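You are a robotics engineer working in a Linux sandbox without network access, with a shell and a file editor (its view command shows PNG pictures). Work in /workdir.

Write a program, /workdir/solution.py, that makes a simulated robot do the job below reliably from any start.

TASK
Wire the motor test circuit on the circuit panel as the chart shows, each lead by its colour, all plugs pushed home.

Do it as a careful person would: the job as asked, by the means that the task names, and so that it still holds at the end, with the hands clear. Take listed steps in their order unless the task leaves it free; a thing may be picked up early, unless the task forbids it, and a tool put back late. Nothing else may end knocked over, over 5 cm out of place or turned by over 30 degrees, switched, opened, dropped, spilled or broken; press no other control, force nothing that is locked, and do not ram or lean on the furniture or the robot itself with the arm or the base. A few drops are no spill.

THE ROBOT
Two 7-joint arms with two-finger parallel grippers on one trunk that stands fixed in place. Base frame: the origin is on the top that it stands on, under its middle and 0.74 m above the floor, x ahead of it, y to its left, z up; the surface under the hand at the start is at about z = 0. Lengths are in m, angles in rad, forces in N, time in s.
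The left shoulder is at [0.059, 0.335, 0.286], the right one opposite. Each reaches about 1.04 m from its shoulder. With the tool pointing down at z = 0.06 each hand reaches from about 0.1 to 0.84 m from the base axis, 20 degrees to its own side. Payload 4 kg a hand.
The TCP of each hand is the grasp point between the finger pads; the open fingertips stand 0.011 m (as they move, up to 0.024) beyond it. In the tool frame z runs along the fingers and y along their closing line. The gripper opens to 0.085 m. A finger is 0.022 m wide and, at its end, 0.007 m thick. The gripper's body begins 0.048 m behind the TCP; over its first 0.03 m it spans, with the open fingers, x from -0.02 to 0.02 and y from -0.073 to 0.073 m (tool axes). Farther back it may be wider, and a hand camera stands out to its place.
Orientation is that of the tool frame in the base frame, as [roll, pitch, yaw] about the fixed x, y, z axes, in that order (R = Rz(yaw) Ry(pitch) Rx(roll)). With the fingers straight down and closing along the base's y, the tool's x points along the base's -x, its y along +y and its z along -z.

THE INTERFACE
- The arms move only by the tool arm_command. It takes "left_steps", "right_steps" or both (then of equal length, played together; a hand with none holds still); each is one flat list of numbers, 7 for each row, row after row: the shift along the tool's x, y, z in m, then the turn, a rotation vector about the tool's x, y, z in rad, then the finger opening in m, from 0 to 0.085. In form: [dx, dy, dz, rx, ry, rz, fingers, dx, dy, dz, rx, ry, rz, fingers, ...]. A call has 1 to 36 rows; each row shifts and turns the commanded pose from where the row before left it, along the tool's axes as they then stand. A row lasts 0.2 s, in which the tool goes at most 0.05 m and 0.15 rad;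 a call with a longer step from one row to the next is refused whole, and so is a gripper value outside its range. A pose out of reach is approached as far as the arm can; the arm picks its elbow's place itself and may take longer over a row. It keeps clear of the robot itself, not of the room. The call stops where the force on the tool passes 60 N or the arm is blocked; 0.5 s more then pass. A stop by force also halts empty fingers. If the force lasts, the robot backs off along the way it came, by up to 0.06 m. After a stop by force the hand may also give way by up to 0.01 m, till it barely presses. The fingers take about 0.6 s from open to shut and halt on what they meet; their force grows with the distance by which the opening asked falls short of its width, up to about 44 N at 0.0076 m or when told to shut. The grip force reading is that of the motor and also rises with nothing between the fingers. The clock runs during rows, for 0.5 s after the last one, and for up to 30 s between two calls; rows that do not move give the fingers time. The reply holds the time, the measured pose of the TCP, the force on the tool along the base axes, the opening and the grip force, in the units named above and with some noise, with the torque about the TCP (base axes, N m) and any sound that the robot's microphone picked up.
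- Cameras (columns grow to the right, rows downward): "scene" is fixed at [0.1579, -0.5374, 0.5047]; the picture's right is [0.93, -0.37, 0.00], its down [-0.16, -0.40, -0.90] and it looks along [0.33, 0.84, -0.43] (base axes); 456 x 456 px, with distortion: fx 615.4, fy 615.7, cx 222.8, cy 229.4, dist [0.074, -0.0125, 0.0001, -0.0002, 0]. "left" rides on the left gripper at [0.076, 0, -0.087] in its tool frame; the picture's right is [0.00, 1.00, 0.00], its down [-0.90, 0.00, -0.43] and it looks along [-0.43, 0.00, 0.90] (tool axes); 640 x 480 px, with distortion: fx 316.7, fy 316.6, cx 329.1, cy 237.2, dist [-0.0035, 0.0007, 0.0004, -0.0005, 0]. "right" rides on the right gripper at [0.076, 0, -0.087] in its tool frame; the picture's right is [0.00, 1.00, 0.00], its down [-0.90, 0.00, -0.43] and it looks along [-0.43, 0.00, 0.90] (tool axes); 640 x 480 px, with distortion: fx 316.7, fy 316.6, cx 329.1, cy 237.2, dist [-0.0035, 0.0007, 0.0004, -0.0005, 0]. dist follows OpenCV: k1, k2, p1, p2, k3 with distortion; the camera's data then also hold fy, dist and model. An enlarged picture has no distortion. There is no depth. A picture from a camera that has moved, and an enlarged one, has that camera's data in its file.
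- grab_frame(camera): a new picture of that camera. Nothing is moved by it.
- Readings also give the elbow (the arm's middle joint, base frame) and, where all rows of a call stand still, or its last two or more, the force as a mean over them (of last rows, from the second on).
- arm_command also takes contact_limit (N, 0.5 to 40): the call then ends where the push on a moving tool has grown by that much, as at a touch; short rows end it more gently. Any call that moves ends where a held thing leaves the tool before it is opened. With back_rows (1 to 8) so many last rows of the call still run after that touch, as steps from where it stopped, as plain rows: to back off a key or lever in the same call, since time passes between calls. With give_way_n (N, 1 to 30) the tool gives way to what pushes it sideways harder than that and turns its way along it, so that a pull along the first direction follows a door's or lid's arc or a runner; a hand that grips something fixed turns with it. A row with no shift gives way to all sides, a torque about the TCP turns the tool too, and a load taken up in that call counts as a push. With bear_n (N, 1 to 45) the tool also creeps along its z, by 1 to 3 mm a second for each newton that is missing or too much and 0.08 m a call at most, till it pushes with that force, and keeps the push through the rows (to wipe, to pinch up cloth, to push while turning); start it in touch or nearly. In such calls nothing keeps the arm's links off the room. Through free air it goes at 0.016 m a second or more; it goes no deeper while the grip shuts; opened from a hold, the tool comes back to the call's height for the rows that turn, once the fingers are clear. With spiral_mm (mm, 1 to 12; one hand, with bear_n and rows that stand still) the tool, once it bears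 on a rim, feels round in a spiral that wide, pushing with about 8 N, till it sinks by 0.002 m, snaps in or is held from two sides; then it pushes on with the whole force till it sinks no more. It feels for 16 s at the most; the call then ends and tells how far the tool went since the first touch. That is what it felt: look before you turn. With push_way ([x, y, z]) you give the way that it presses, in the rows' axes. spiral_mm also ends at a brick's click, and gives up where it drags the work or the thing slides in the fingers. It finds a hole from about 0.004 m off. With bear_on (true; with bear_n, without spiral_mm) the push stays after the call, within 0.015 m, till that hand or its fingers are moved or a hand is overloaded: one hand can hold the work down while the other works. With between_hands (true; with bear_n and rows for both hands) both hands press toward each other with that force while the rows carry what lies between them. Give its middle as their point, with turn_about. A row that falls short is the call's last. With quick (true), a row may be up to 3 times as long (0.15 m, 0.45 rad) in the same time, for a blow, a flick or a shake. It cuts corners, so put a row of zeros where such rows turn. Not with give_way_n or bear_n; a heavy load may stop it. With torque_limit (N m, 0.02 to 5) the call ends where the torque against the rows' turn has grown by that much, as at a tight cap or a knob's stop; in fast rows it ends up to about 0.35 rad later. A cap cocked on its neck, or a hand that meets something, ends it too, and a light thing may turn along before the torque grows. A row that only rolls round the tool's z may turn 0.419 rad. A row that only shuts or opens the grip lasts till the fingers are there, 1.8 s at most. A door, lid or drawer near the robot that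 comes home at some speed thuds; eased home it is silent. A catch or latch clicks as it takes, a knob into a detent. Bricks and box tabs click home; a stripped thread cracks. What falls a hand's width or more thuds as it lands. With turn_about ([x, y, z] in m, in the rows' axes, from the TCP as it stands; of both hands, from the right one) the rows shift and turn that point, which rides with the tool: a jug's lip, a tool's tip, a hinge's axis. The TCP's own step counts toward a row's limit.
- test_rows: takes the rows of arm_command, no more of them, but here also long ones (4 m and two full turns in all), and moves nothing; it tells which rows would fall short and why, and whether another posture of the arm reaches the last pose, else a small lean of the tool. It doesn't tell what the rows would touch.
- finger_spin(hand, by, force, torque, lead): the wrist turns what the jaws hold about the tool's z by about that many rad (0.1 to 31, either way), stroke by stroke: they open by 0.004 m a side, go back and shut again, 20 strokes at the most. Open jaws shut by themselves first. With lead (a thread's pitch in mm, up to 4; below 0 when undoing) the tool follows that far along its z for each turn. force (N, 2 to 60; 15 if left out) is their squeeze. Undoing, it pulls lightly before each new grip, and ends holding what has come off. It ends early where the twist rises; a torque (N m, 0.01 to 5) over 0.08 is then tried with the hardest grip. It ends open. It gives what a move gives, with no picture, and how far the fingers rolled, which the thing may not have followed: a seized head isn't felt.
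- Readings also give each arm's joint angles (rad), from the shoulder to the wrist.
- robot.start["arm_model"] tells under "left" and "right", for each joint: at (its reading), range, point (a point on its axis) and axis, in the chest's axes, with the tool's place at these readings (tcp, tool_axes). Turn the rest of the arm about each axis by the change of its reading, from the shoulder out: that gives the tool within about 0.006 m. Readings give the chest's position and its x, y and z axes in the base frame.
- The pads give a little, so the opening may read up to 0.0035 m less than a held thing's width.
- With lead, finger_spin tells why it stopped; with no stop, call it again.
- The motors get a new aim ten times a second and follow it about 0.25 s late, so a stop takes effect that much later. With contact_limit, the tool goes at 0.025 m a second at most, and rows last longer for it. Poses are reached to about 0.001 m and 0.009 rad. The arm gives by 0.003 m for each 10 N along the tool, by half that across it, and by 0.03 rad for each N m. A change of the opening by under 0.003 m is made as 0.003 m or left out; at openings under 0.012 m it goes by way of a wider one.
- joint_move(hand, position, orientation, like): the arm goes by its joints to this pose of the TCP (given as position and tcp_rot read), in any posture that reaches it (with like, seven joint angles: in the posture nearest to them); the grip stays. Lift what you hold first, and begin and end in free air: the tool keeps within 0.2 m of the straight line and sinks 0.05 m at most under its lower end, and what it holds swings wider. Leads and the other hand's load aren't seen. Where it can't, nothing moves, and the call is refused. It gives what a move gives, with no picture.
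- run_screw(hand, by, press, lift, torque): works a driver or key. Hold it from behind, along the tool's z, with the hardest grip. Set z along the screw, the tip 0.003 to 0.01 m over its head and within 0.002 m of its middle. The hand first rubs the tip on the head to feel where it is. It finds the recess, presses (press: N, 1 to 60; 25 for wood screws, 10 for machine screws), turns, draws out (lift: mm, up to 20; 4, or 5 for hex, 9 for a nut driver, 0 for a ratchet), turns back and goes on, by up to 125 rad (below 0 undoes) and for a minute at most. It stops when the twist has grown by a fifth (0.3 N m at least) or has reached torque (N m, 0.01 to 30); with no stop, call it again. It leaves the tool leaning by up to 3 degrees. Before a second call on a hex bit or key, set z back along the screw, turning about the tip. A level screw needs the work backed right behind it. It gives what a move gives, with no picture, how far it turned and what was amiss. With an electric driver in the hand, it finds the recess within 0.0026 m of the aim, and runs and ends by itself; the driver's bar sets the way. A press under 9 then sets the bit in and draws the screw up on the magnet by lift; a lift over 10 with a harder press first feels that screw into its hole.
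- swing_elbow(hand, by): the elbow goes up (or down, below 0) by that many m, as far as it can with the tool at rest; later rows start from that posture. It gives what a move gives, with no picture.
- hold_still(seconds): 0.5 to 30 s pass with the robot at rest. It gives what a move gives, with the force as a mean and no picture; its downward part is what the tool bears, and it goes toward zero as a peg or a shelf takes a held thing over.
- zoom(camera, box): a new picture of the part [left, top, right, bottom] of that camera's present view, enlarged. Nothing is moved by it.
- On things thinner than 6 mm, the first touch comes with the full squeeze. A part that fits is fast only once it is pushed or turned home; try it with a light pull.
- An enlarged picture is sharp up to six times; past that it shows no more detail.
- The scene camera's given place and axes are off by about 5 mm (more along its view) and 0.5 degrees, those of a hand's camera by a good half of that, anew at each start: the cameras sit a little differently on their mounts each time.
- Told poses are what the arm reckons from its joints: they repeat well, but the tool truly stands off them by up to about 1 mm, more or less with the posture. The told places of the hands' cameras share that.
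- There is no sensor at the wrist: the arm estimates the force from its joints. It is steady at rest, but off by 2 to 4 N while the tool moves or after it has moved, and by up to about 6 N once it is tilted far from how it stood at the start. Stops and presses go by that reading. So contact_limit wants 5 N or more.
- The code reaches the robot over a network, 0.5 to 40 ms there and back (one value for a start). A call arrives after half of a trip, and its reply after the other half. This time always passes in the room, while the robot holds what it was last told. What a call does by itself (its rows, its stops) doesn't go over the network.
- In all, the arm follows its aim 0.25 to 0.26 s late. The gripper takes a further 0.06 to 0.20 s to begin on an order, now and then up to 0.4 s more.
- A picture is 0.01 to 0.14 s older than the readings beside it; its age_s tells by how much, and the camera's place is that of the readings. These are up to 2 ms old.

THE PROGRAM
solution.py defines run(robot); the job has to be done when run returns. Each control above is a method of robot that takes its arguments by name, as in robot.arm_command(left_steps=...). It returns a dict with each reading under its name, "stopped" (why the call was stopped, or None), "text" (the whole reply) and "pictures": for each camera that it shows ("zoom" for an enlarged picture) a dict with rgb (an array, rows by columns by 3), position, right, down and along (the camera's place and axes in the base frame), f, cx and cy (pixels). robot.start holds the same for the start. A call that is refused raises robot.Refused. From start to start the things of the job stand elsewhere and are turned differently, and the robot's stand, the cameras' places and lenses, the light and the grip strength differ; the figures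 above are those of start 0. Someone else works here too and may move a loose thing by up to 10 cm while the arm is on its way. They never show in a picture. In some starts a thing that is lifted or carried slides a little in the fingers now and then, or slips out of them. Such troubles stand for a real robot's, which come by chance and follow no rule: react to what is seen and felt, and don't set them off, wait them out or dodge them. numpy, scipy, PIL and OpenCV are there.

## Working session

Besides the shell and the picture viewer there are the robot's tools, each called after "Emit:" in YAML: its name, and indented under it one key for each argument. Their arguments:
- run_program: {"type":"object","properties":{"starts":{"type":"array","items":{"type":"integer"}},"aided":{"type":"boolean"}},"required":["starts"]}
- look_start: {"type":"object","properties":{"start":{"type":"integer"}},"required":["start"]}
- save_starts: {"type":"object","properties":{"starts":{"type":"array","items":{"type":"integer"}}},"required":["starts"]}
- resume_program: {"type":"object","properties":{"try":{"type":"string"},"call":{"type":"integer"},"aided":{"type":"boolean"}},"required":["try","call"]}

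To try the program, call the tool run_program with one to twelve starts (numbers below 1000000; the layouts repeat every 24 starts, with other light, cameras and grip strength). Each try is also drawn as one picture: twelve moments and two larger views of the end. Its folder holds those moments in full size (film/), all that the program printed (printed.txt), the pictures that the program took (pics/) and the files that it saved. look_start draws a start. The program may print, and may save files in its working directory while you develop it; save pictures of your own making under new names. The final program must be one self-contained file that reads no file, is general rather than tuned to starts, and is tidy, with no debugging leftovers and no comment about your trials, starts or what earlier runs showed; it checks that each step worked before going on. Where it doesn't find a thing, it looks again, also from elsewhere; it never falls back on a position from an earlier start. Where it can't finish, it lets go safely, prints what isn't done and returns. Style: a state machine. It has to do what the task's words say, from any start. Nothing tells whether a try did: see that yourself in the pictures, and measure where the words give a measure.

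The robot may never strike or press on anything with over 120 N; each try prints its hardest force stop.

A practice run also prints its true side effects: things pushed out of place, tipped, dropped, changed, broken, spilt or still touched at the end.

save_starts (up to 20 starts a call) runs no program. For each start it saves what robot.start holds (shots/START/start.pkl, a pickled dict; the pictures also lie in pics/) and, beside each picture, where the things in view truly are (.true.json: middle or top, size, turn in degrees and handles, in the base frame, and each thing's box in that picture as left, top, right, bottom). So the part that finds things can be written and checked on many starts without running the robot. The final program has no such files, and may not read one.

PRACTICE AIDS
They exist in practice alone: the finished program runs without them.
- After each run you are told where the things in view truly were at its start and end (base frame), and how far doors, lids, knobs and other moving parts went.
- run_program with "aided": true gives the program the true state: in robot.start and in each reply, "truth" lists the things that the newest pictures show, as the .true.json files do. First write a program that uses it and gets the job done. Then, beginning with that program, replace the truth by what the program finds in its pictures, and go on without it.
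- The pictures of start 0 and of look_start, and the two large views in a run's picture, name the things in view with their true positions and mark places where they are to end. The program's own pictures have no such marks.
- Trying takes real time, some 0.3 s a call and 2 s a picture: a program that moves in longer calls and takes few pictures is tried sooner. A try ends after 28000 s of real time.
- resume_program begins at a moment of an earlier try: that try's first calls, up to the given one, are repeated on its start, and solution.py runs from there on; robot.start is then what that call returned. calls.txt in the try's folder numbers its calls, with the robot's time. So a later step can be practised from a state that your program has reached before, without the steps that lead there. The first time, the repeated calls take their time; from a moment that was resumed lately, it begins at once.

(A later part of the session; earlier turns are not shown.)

```bash
cd /workdir && ls && cat lib0.py && cat exp6.py && cat tmp/ik.py && cat tmp/ho.py
```

```text
exp1.py
exp2.py
exp3.py
exp4.py
exp5.py
exp6.py
lib0.py
pics
runs
shots
solution.py
start0
tmp
import numpy as np, cv2, time, pickle
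from scipy.spatial.transform import Rotation as Rot
def pose(r,h):
    T=np.eye(4); T[:3,:3]=Rot.from_euler('xyz',r[h+'_tcp_rot']).as_matrix(); T[:3,3]=r[h+'_position']; return T
def mk(p,z,x):
    z=np.array(z,float); z/=np.linalg.norm(z); x=np.array(x,float); x-=z*(x@z); x/=np.linalg.norm(x)
    T=np.eye(4); T[:3,:3]=np.c_[x,np.cross(z,x),z]; T[:3,3]=p; return T
def rows(A,B,g,ds=0.04,da=0.12,n=1):
    rv=Rot.from_matrix(A[:3,:3].T@B[:3,:3]).as_rotvec(); d=B[:3,3]-A[:3,3]
    n=max(n,int(np.ceil(np.linalg.norm(d)/ds)),int(np.ceil(np.linalg.norm(rv)/da)))
    out=[]
    for i in range(n):
        R=A[:3,:3]@Rot.from_rotvec(rv*i/n).as_matrix()
        out.append([*(R.T@d/n),*(rv/n),g])
    return out
class B:
    def __init__(s,robot):
        s.robot=robot; s.r=robot.start; s.g={h:min(0.085,s.r[h+'_gripper_width']) for h in('left','right')}
        for h in s.g:
            if s.r[h+'_grasp_force']>10: s.g[h]=0
    def T(s,h): return pose(s.r,h)
    def cmd(s,h,rw,**k):
        t=time.time()
        s.r=s.robot.arm_command(**{h+'_steps':[float(v) for r in rw for v in r]},**k)
        print(h,'t',s.r['t'],'dt %.1f'%(time.time()-t),s.r[h+'_position'],s.r[h+'_tcp_rot'],'F',s.r[h+'_force'],'w',s.r[h+'_gripper_width'],s.r[h+'_grasp_force'],'q',s.r[h+'_joint angles'],s.r['stopped'],list(s.r.get('pictures',{})))
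        return s.r
    def go(s,h,T,g=None,ds=0.04,da=0.12,n=1,**k):
        if g is not None: s.g[h]=g
        rw=rows(s.T(h),T,s.g[h],ds,da,n)
        for i in range(0,len(rw),36): s.cmd(h,rw[i:i+36],**k)
        e=np.linalg.inv(T)@s.T(h)
        print('   err mm',np.round(e[:3,3]*1000,2),'deg',np.round(np.degrees(Rot.from_matrix(e[:3,:3]).as_rotvec()),2))
        return s.r
    def grip(s,h,g):
        s.g[h]=g; return s.cmd(h,[[0,0,0,0,0,0,g]])
    def pic(s,cam,box=None):
        t=time.time()
        r=s.robot.grab_frame(camera=cam) if box is None else s.robot.zoom(camera=cam,box=[int(b) for b in box])
        p=list(r['pictures'].values())[0]
        print('pic',cam,box,p['rgb'].shape,'dt %.1f'%(time.time()-t),list(r['pictures']))
        return r
def proj(p,X):
    d=np.asarray(X)-p['position']; z=d@p['along']
    return np.stack([p['cx']+p['f']*(d@p['right'])/z,p['cy']+p.get('fy',p['f'])*(d@p['down'])/z],-1)
CAM=np.eye(4); CAM[:3,:3]=np.array([[0,1,0],[-0.9026,0,-0.4304],[-0.4304,0,0.9026]]).T; CAM[:3,3]=[0.0756,0,-0.0865]
def lookat(eye,tgt,up):
    # tool pose whose camera sits at eye, looks at tgt, with the picture's top toward up
    z=np.array(tgt,float)-eye; z/=np.linalg.norm(z); d=-np.array(up,float); d-=z*(d@z); d/=np.linalg.norm(d)
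    C=np.eye(4); C[:3,:3]=np.c_[np.cross(d,z),d,z]; C[:3,3]=eye
    return C@np.linalg.inv(CAM)
def campose(T):
    C=T@CAM; return dict(position=C[:3,3],right=C[:3,0],down=C[:3,1],along=C[:3,2],f=316.7,cx=329.1,cy=237.2)
def boxof(T,pts,m=5):
    u=proj(campose(T),np.array(pts)); lo=u.min(0)-m; hi=u.max(0)+m
    return [max(0,lo[0]),max(0,lo[1]),min(640,hi[0]),min(480,hi[1])]
def run(robot):
    b=B(robot); log=[]; Z=np.array([0,0,1.])
    def go(h,T,**k):
        q0=b.r[h+'_joint angles']; A=b.T(h)
        rw=rows(A,T,b.g[h]); tr=robot.test_rows(**{h+'_steps':[float(v) for r in rw[:36] for v in r]}); print('TEST',tr['text'])
        b.go(h,T,**k); log.append((h,q0,A,T,b.r[h+'_joint angles'],b.T(h),b.r[h+'_elbow']))
    az=lambda a:np.array([np.cos(np.radians(a)),np.sin(np.radians(a)),0])
    def lean(P,a,g): 
        g=np.radians(g); return mk(P,-Z*np.cos(g)+az(a)*np.sin(g),az(a))
    go('right',lean([0.3,-0.1,0.25],90,20))
    go('left',lean([0.30,0.42,0.15],170,0))
    go('left',lean([0.30,0.42,0.06],170,0))
    go('left',lean([0.22,0.40,0.06],170,35))
    go('left',lean([0.19,0.37,0.05],170,35))
    go('left',lean([0.19,0.37,0.05],180,35))
    go('left',lean([0.22,0.37,0.05],200,35))
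    go('left',lean([0.25,0.37,0.05],215,35))
    go('left',lean([0.36,0.45,0.15],120,0))
    go('left',lean([0.36,0.45,0.15],30,0))
    go('left',lean([0.36,0.45,0.15],-60,0))
    go('left',lean([0.36,0.45,0.15],-130,0))
    go('left',lean([0.36,0.45,0.15],-30,0))
    go('left',lean([0.36,0.45,0.15],90,0))
    go('left',lean([0.33,0.2,0.2],90,0))
    go('left',lean([0.4,0.5,0.2],120,0))
    go('right',lean([0.33,0.4,0.15],90,50))
    go('right',lean([0.3,0.3,0.12],180,-20))
    go('right',lean([0.2,0.1,0.12],180,-20))
    go('right',lean([0.17,-0.18,0.12],180,-20))
    go('right',lean([0.17,-0.18,0.12],150,-20))
    go('right',lean([0.17,-0.18,0.12],60,-20))
    go('right',lean([0.3,-0.1,0.25],90,20))
    pickle.dump((robot.start['arm_model'],log),open('log.pkl','wb'))
import pickle,numpy as np,sys
sys.path.insert(0,'.')
from lib0 import *
M,log=pickle.load(open('runs/009_start0/log.pkl','rb'))
def fk(h,q):
    m=M[h]; R=np.eye(3); t=np.array([0,0,0.286]); P=[];A=[]
    for i in range(7):
        p=np.array(m['point'][i]); a=np.array(m['axis'][i]); a/=np.linalg.norm(a)
        P.append(R@p+t); A.append(R@a)
        Ri=Rot.from_rotvec(a*(q[i]-m['at'][i])).as_matrix()
        t=t+R@(p-Ri@p); R=R@Ri
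    T=np.eye(4); T[:3,:3]=R@np.array(m['tool_axes']).T; T[:3,3]=R@m['tcp']+t
    return T,np.array(P),np.array(A)
def step(h,q,T):
    for _ in range(3):
        F,P,A=fk(h,q); J=np.r_[np.cross(A,F[:3,3]-P).T,A.T]
        e=np.r_[T[:3,3]-F[:3,3],Rot.from_matrix(T[:3,:3]@F[:3,:3].T).as_rotvec()]
        q=q+J.T@np.linalg.solve(J@J.T+1e-5*np.eye(6),e)
    return q
np.set_printoptions(precision=2,suppress=True,linewidth=200)
for h,q0,A,B_,q1,T1,el in log:
    q=np.array(q0); rv=Rot.from_matrix(A[:3,:3].T@B_[:3,:3]).as_rotvec()
    for s in np.linspace(0,1,30):
        T=np.eye(4); T[:3,:3]=A[:3,:3]@Rot.from_rotvec(rv*s).as_matrix(); T[:3,3]=A[:3,3]*(1-s)+B_[:3,3]*s
        q=step(h,q,T)
    F,P,_=fk(h,q1)
    print(h[0],q,np.array(q1),'elbow pred',fk(h,q)[1][3],np.array(el),'fk err mm',(F[:3,3]-T1[:3,3])*1000)
import numpy as np,sys
sys.path.insert(0,'.')
from lib0 import *
def boxes(w):
    b=[]
    for s in(-1,1):
        for x,y0,y1,z0,z1 in[(11,0,7,-13.5,24),(8,7,14,-13.5,18),(14,0,30,-35,-13.5)]:
            ys=sorted([s*(w/2+y0),s*(w/2+y1)]); b.append(([-x,ys[0],z0],[x,ys[1],z1]))
    o=0.13*(w-11)
    b+=[([-17,-53-o,-50],[17,53+o,-35]),([-17,-63-o,-75],[17,63+o,-50]),([-20,-43,-100],[20,43,-48]),([-38,-38,-310],[38,38,-100]),([-53,-17,-118],[-30,17,-82]),([61,-14,-114],[97,14,-82]),([35,-5,-124],[70,5,-100]),([30,-45,-163],[76,45,-133])]
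    return np.array(b,float)
def pts(b,st):
    out=[]
    for lo,hi in b:
        g=np.stack(np.meshgrid(*[np.linspace(l,h,max(2,int((h-l)/st)+1)) for l,h in zip(lo,hi)]),-1).reshape(-1,3); out.append(g)
    return np.vstack(out)
def dist(P,b):
    d=np.maximum(b[None,:,0]-P[:,None],P[:,None]-b[None,:,1]); return (np.linalg.norm(np.maximum(d,0),axis=-1)+np.minimum(d.max(-1),0)).min()
def giver(g,bite=7):
    # plug frame: Z toward pin, X toward giver body; origin front face
    g=np.radians(g); z=np.array([-np.cos(g),0,np.sin(g)]); x=np.array([np.sin(g),0,np.cos(g)])
    T=mk([0,0,0],z,x); corner=np.array([-4.5,0,-bite+4.5*np.tan(g)]); T[:3,3]=corner-T[:3,:3]@[-11,0,24]; return T
def taker(a,t,s):
    a=np.radians(a);t=np.radians(t); X=np.array([np.cos(t),np.sin(t),0]); Z=np.array([0,0,1.])
    T=mk([0,0,0],np.cos(a)*Z-np.sin(a)*X,np.sin(a)*Z+np.cos(a)*X); T[:3,3]=-s*Z-24*T[:3,2]; return T
for w in (24,):
 bg=boxes(20); bt=boxes(w); Pf=pts(bt[:6],2); Pb=pts(bt[6:],6)
 for a in (10,15,20):
  for t in (0,30,45,60,75,90):
    o=''
    for g in (0,10,20,30,40):
        for s in np.arange(9,30,0.5):
            R=np.linalg.inv(giver(g))@taker(a,t,s)
            if dist(Pf@R[:3,:3].T+R[:3,3],bg)>2: break
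        o+='  g%d: s=%4.1f body=%5.1f'%(g,s,dist(Pb@R[:3,:3].T+R[:3,3],bg))
    print('a',a,'tw%3d'%t,o)
```

```bash
cd /workdir && cat tmp/survey.py && cat tmp/sheet.py && cat exp5.py && ls runs shots/0 shots/0/pics && cat shots/0/pics/*left.true.json | head -150
```

```text
import pickle,cv2,numpy as np
from scipy.optimize import least_squares
from scipy.spatial.transform import Rotation as Rot
o=pickle.load(open('runs/005_start0/survey.pkl','rb'))
def proj(p,X):
    d=np.asarray(X)-p['position']; z=d@p['along']
    return np.stack([p['cx']+p['f']*(d@p['right'])/z,p['cy']+p['f']*(d@p['down'])/z],-1)
c=np.array([0.293,0.138,0.0]); a=np.radians(-86); u=np.array([np.cos(a),np.sin(a),0]); v=np.array([-u[1],u[0],0])
def rect(p,z,res=0.0004):
    uu,vv=np.meshgrid(np.arange(-0.145,0.145,res),np.arange(0.11,-0.11,-res))
    X=c+uu[...,None]*u+vv[...,None]*v+[0,0,z]
    m=proj(p,X).astype(np.float32)
    return cv2.remap(p['rgb'],m[...,0],m[...,1],cv2.INTER_LINEAR)
for z in (0.03,0.034,0.036,0.038,0.04,0.042):
    ims=np.array([rect(p,z) for T,p in o],float); g=ims.mean(-1); ok=(g>0).all(0)
    print(z,(g.std(0))[ok].mean())
for T,p in o:
    C=np.eye(4); C[:3,:3]=np.c_[p['right'],p['down'],p['along']]; C[:3,3]=p['position']
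    print((np.linalg.inv(T)@C)[:3].round(4).ravel())
cv2.imwrite('tmp/a.png',np.vstack([np.hstack([rect(o[i][1],0.036) for i in r]) for r in((0,2),(4,6))])[:,:,::-1])
from scipy import ndimage as ni
S=[(uu+du,vv) for vv in (0.029,-0.065) for uu in(-0.087,0,0.087) for du in(-0.017,0.017)]
obs=[]
for k,(T,p) in enumerate(o):
    res=0.0001
    for j,(su,sv) in enumerate(S):
        uu,vv=np.meshgrid(np.arange(-130,131)*res+su,np.arange(-130,131)*res+sv)
        X=c+uu[...,None]*u+vv[...,None]*v+[0,0,0.036]
        m=proj(p,X).astype(np.float32)
        if m[...,0].min()<0 or m[...,0].max()>639 or m[...,1].min()<0 or m[...,1].max()>479: continue
        im=cv2.remap(p['rgb'],m[...,0],m[...,1],cv2.INTER_LINEAR).astype(float)
        bg=np.median(im.reshape(-1,3),0); d=np.linalg.norm(im/bg-1,axis=-1); d2=np.linalg.norm(im/im.sum(-1,keepdims=True)-bg/bg.sum(),axis=-1)*8+d
        mk=ni.binary_fill_holes(d2>0.5*np.median(d2[100:160,100:160]))
        mk=ni.binary_opening(mk,iterations=25)
        l,n=ni.label(mk); 
        if l[130,130]==0: continue
        mk=l==l[130,130]; r=np.sqrt(mk.sum()/np.pi)*res
        if abs(r-0.0075)>0.0007: continue
        obs.append((k,j,proj(p,X[mk].mean(0))))
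print(len(obs))
def run(useT):
  def res(x):
    P=x[6:].reshape(12,3); out=[]
    for k,j,px in obs:
        T,p=o[k]
        C=np.eye(4); C[:3,:3]=np.c_[p['right'],p['down'],p['along']]; C[:3,3]=p['position']
        if useT:
            CAM=np.eye(4); CAM[:3,:3]=np.array([[0,1,0],[-0.9026,0,-0.4304],[-0.4304,0,0.9026]]).T; CAM[:3,3]=[0.076,0,-0.0866]; C=T@CAM
        D=np.eye(4); D[:3,:3]=Rot.from_rotvec(x[:3]).as_matrix(); D[:3,3]=x[3:6]; C=C@D
        q=dict(p,position=C[:3,3],right=C[:3,0],down=C[:3,1],along=C[:3,2])
        out+=list(proj(q,P[j])-px)
    return np.array(out)
  x0=np.r_[np.zeros(6),np.array([c+a*u+b*v+[0,0,.036] for a,b in S]).ravel()]
  s=least_squares(res,x0); print('rms',np.sqrt(np.mean(s.fun**2)),np.degrees(s.x[:3]),s.x[3:6]*1000)
  P=s.x[6:].reshape(12,3)-c; print(np.c_[P@u,P@v,P[:,2]].round(4)*1000)
  for k in range(7): print(k,np.array([s.fun[2*i:2*i+2] for i,ob in enumerate(obs) if ob[0]==k]).mean(0).round(2),end=' ')
  print()
run(0);run(1)
import sys,glob,cv2,numpy as np,os
# sheet.py run [cols] [from] [to] [scale]
d=glob.glob(f'runs/{sys.argv[1]}*')[0]; cols=int(sys.argv[2]) if len(sys.argv)>2 else 4
lo=int(sys.argv[3]) if len(sys.argv)>3 else 1; hi=int(sys.argv[4]) if len(sys.argv)>4 else 99999
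sc=float(sys.argv[5]) if len(sys.argv)>5 else 0.7
fs=sorted(glob.glob(d+'/pics/*.png'),key=lambda f:int(os.path.basename(f).split('_')[0]))
fs=[f for f in fs if lo<=int(os.path.basename(f).split('_')[0])<=hi]
ims=[]
for f in fs:
    i=cv2.imread(f); c=np.zeros((480,640,3),np.uint8); h,w=i.shape[:2]; k=min(640/w,480/h); i=cv2.resize(i,None,fx=k,fy=k); c[:i.shape[0],:i.shape[1]]=i[:480,:640]
    c=cv2.resize(c,None,fx=sc,fy=sc,interpolation=cv2.INTER_AREA); cv2.putText(c,os.path.basename(f)[:-4],(4,18),0,0.6,(255,0,255),2); ims.append(c)
while len(ims)%cols: ims.append(np.zeros_like(ims[0]))
cv2.imwrite('tmp/a.png',np.vstack([np.hstack(ims[i:i+cols]) for i in range(0,len(ims),cols)])); print(len(fs))
def run(robot):
    b=B(robot); b.r=robot.hold_still(seconds=0.5); Z=np.array([0,0,1.])
    c=np.array([0.293,0.138,0.04]); a=np.radians(-86); u=np.array([np.cos(a),np.sin(a),0]); v=np.array([-u[1],u[0],0])
    S=c-0.1033*u+0.0324*v
    al=np.radians(20); ax=np.array([np.sin(al),0,np.cos(al)]); tip=np.array([0,0,0.024])+0.0298*ax
    def at(P,az):
        T=mk(P,-Z*np.cos(al)-az*np.sin(al),az); T[:3,3]=P-T[:3,:3]@tip; return T
    def side(pt,r=0.04):
        b.pic('left',boxof(b.T('left'),[pt+[r,0,r],pt-[r,0,r],pt+[r,0,-r],pt+[-r,0,r]]))
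    b.go('left',mk([0.34,0.47,0.12],[0,-0.5,-1],[0,1,0]),g=0.085)
    b.go('left',mk([0.34,0.47,0.10],[0,-0.3,-1],[0,-1,0.0])@np.diag([1,1,1,1]) if 0 else mk([0.34,0.47,0.10],[0,-0.6,-1],[0,1,0]))
    b.go('right',at(S+[0,0,0.05],-v),ds=0.03); b.pic('right'); b.pic('left'); b.pic('scene')
    b.go('right',at(S+[0,0,0.004],-v),ds=0.01); b.go('right',at(S+[0,0,0.004],-v)); b.pic('right',[260,180,400,300]); side(S+[0,0,.02])
    r=b.go('right',at(S-[0,0,0.02],-v),ds=0.002,contact_limit=6); print((b.T('right')@np.r_[tip,1])[:3]-S); b.pic('right',[260,180,400,300]); side(S+[0,0,.02])
    r=b.cmd('right',[[0,0,0,0,0,0,0]]*3,bear_n=25,spiral_mm=3,push_way=list(ax)); print(r['text']); print((b.T('right')@np.r_[tip,1])[:3]-S); b.pic('right',[260,180,400,300]); side(S+[0,0,.02])
    print([t for t in r['truth'] if 'red plug' in t['name'] or 'panel' in t['name']])
    r=b.grip('right',0.02); print(r['text'])
    T=b.T('right'); T[:3,3]-=0.08*T[:3,2]; b.go('right',T,ds=0.02);  b.pic('right'); side(S+[0,0,.02]); b.pic('left'); r=b.pic('scene')
    print([t for t in r['truth'] if 'red' in t['name'] or 'panel' in t['name']])
runs:
002_start1
004_start0
005_start0
006_start0
007_start0
008_start0
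009_start0

shots/0:
pics
start.pkl

shots/0/pics:
000_left.json
000_left.png
000_left.true.json
000_right.json
000_right.png
000_right.true.json
000_scene.json
000_scene.png
000_scene.true.json
{"time_s": 0.0, "things": [{"name": "red patch lead", "centre": [0.373, 0.61, 0.002], "corners": [[0.306, 0.555, 0.006], [0.442, 0.634, 0.002], [0.428, 0.655, 0.002], [0.291, 0.585, 0.006]], "top_z": 0.006, "box": [344, 90, 413, 204]}, {"name": "red plug", "centre": [0.269, 0.573, 0.006], "size": [0.011, 0.011, 0.051], "yaw": -62.0, "tilt": 90, "foot_top_z": [0.0, 0.011], "box": [350, 49, 371, 91]}, {"name": "red plug", "centre": [0.285, 0.543, 0.006], "size": [0.011, 0.011, 0.051], "yaw": -62.0, "tilt": 90, "foot_top_z": [0.0, 0.011], "box": [326, 64, 346, 105]}, {"name": "yellow patch lead", "centre": [0.402, 0.413, 0.002], "corners": [[0.312, 0.4, 0.006], [0.473, 0.413, 0.002], [0.469, 0.439, 0.002], [0.33, 0.429, 0.006]], "top_z": 0.006, "box": [219, 109, 270, 225]}, {"name": "yellow plug", "centre": [0.31, 0.442, 0.006], "size": [0.011, 0.011, 0.051], "yaw": -122.0, "tilt": 90, "foot_top_z": [0.0, 0.011], "box": [247, 87, 267, 124]}, {"name": "yellow plug", "centre": [0.291, 0.414, 0.006], "size": [0.011, 0.011, 0.051], "yaw": -122.0, "tilt": 90, "foot_top_z": [0.0, 0.011], "box": [223, 71, 243, 109]}, {"name": "blue patch lead", "centre": [0.555, 0.382, 0.002], "corners": [[0.47, 0.364, 0.006], [0.627, 0.371, 0.002], [0.628, 0.394, 0.002], [0.47, 0.398, 0.006]], "top_z": 0.006, "box": [215, 222, 252, 307]}, {"name": "blue plug", "centre": [0.446, 0.398, 0.006], "size": [0.011, 0.011, 0.051], "yaw": -90.0, "tilt": 90, "foot_top_z": [0.0, 0.011], "box": [232, 189, 242, 222]}, {"name": "blue plug", "centre": [0.446, 0.364, 0.006], "size": [0.011, 0.011, 0.051], "yaw": -90.0, "tilt":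 90, "foot_top_z": [0.0, 0.011], "box": [209, 189, 219, 222]}, {"name": "green patch lead", "centre": [0.561, 0.294, 0.002], "corners": [[0.625, 0.266, 0.002], [0.63, 0.305, 0.002], [0.482, 0.323, 0.006], [0.474, 0.29, 0.006]], "top_z": 0.006, "box": [164, 225, 201, 297]}, {"name": "green plug", "centre": [0.458, 0.329, 0.006], "size": [0.011, 0.011, 0.051], "yaw": -103.0, "tilt": 90, "foot_top_z": [0.0, 0.011], "box": [186, 198, 195, 230]}, {"name": "green plug", "centre": [0.45, 0.296, 0.006], "size": [0.011, 0.011, 0.051], "yaw": -103.0, "tilt": 90, "foot_top_z": [0.0, 0.011], "box": [163, 193, 171, 225]}, {"name": "wiring chart", "centre": [0.597, 0.049, 0.133], "size": [0.42, 0.193, 0.265], "yaw": -92.0, "tilt": 0, "foot_top_z": [0.0, 0.265], "box": [-1, 239, 168, 395]}, {"name": "circuit panel", "centre": [0.293, 0.138, 0.028], "size": [0.272, 0.198, 0.056], "yaw": -86.0, "tilt": 0, "foot_top_z": [0.0, 0.056], "box": [-1, -10, 145, 177]}]}
```

```bash
cd /workdir && cat > tmp/starts.py <<'E'
import sys,cv2,numpy as np
cam=sys.argv[1]; ids=[int(a) for a in sys.argv[2:]]
ims=[]
for i in ids:
    im=cv2.imread(f'shots/{i}/pics/000_{cam}.png'); im=cv2.resize(im,(480,360),interpolation=cv2.INTER_AREA); cv2.putText(im,str(i),(4,18),0,0.6,(255,0,255),2); ims.append(im)
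while len(ims)%4: ims.append(np.zeros_like(ims[0]))
cv2.imwrite(f'tmp/{cam}.png',np.vstack([np.hstack(ims[i:i+4]) for i in range(0,len(ims),4)]))
E
python tmp/starts.py left 0 1 2 3 4 5 6 7 8 9 10 11; python tmp/starts.py right 0 1 2 3 4 5 6 7 8 9 10 11; ls runs/007_start0 runs/008_start0 runs/008_start0/pics runs/007_start0/pics
```

```text
runs/007_start0:
calls.txt
film
film.png
pics
printed.txt
solution.py

runs/007_start0/pics:
000_left.json
000_left.png
000_right.json
000_right.png
000_scene.json
000_scene.png
004_left.json
004_left.png
008_left.json
008_left.png
010_left.json
010_left.png
013_left.json
013_left.png
014_zoom.json
014_zoom.png
016_left.json
016_left.png
017_zoom.json
017_zoom.png
020_right.json
020_right.png
021_left.json
021_left.png
024_right.json
024_right.png
025_left.json
025_left.png
026_zoom.json
026_zoom.png
028_right.json
028_right.png
032_right.json
032_right.png
033_left.json
033_left.png
034_zoom.json
034_zoom.png

runs/008_start0:
calls.txt
film
film.png
pics
printed.txt
solution.py

runs/008_start0/pics:
035_zoom.json
035_zoom.png
041_right.json
041_right.png
042_left.json
042_left.png
043_scene.json
043_scene.png
046_zoom.json
046_zoom.png
047_zoom.json
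047_zoom.png
049_zoom.json
049_zoom.png
050_zoom.json
050_zoom.png
053_zoom.json
053_zoom.png
054_zoom.json
054_zoom.png
057_right.json
057_right.png
058_zoom.json
058_zoom.png
059_left.json
059_left.png
060_scene.json
060_scene.png
```

View /workdir/tmp/left.png

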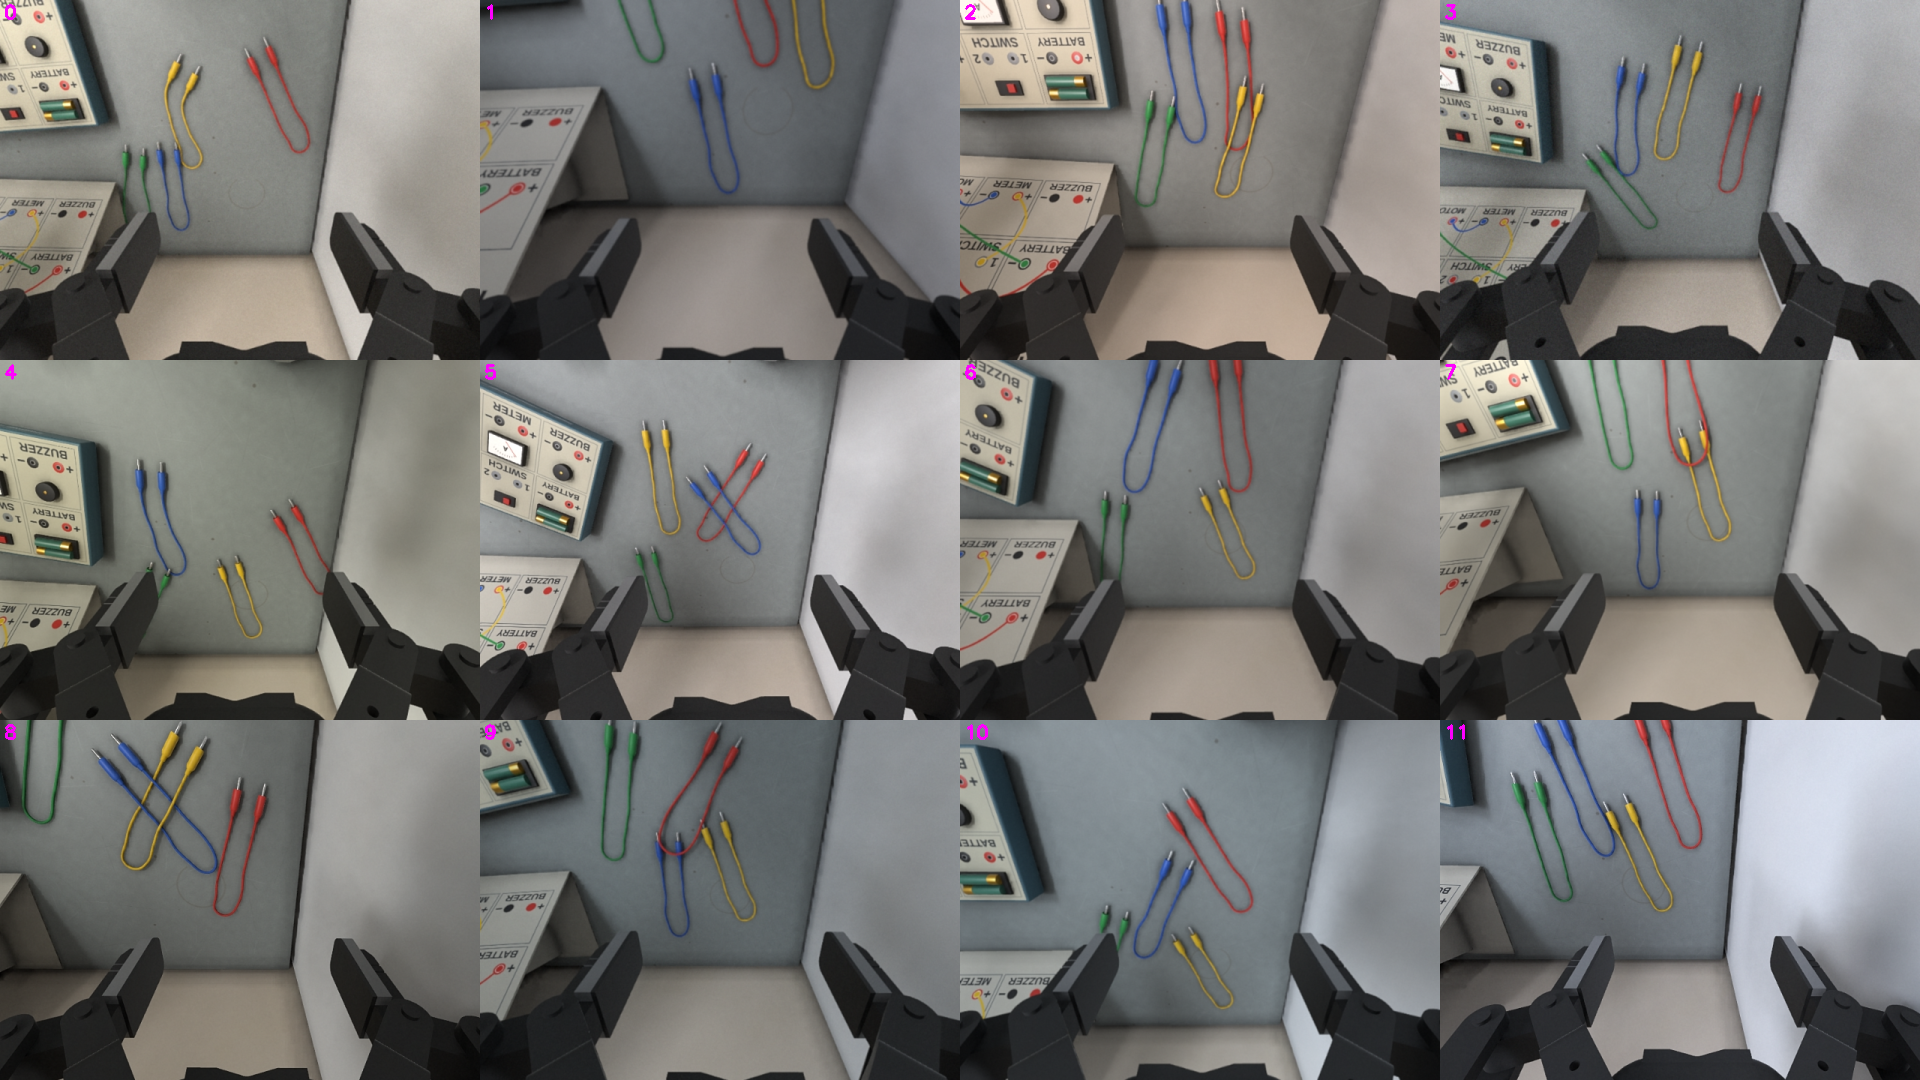

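View /workdir/tmp/right.png

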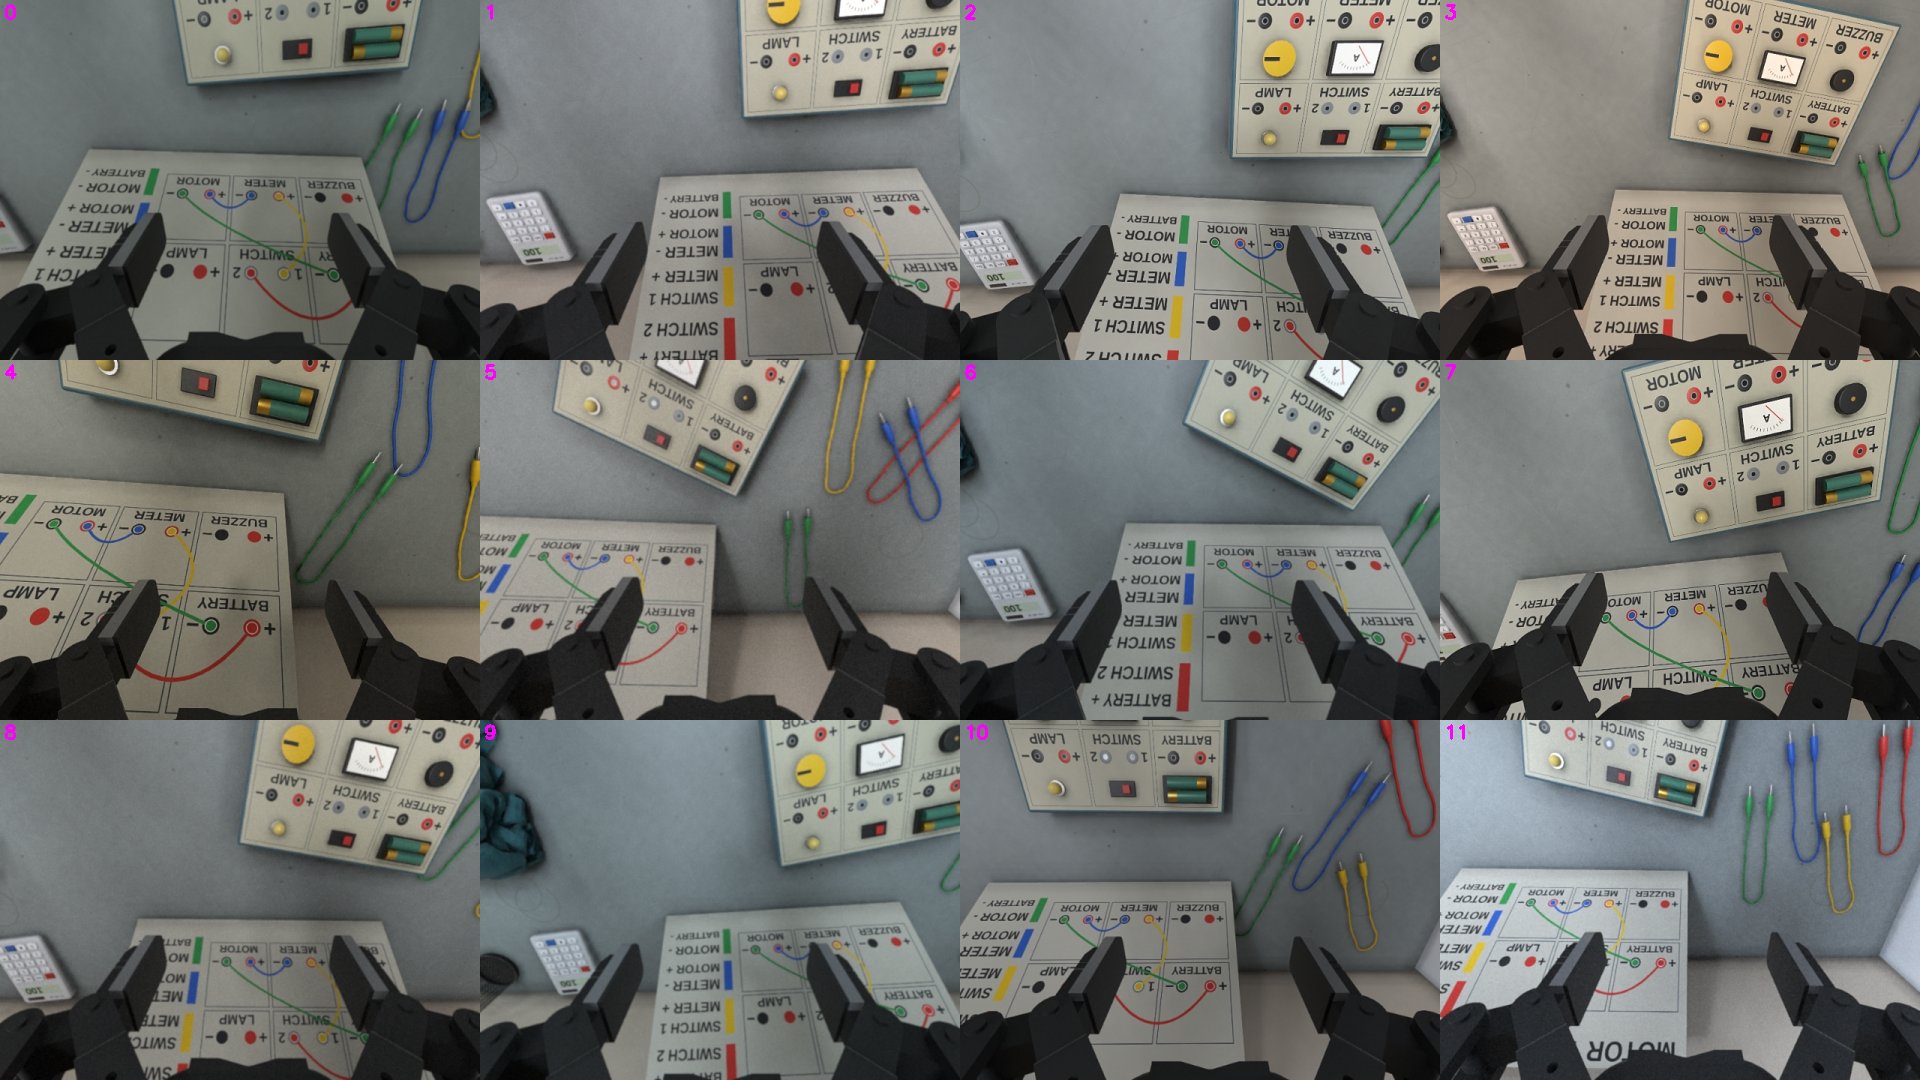

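```bash
cd /workdir && python tmp/sheet.py 007 4 1 99 0.7 && cp tmp/a.png tmp/b.png && python tmp/sheet.py 008 4 41 99 0.7; cat exp4.py
```

```text
16
13
def run(robot):
    b=B(robot)
    d=np.array([np.cos(np.radians(-152)),np.sin(np.radians(-152)),0]); c=np.array([0.285,0.543,0.0055]); Z=np.array([0,0,1.])
    P=c+0.0125*d
    b.go('right',mk([0.3,-0.05,0.25],[0,0.5,-1],[0,1,0]),g=0.024)
    b.go('left',mk(P+[0,0,0.06],-Z,d),g=0.024); b.pic('left')
    b.go('left',mk(P+[0,0,0.025],-Z,d),ds=0.02)
    r=b.go('left',mk(P+[0,0,0.013],-Z,d),ds=0.002,contact_limit=6); print(r['text'])
    T=b.T('left'); T[2,3]+=0.002; b.go('left',T); b.pic('left')
    r=b.grip('left',0); b.pic('left')
    T[2,3]+=0.1; r=b.go('left',T,ds=0.02); b.pic('left'); b.pic('scene',[0,100,240,340])
    print([ (t['name'],t['centre'],t.get('tilt')) for t in r['truth'] if 'red' in t['name']])
    be=np.radians(25); al=np.radians(20)
    H=np.array([0.36,0.40,0.16]); zl=np.array([0,-np.sin(be),-np.cos(be)]); dl=np.array([0,np.cos(be),-np.sin(be)])
    TL=mk(H,zl,dl); r=b.go('left',TL,ds=0.03); b.pic('left'); b.pic('scene',[0,60,280,340])
    TL=b.T('left'); H=TL[:3,3]; dl=TL[:3,0]; zl=TL[:3,2]
    zr=np.cos(al)*dl+np.sin(al)*zl; xr=np.sin(al)*dl-np.cos(al)*zl
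    tip=H+0.0195*zl-(0.013+0.011*np.sin(al))*dl
    TR=mk(tip-0.024*zr,zr,xr); T0=TR.copy(); T0[:3,3]-=0.06*zr
    b.go('right',T0); b.pic('right'); b.pic('left')
    print(robot.test_rows(right_steps=[0,0,0.06,0,0,0,0.024]))
    r=b.go('right',TR,ds=0.01); b.pic('right'); b.pic('left'); b.pic('scene',[0,60,280,340])
    r=b.grip('right',0); print(r['text']); b.pic('right')
    r=b.grip('left',0.024); print(r['text'])
    T=b.T('left'); T[:3,3]-=0.06*zl; b.go('left',T,ds=0.02); b.pic('right'); b.pic('left'); b.pic('scene',[0,60,280,340])
```

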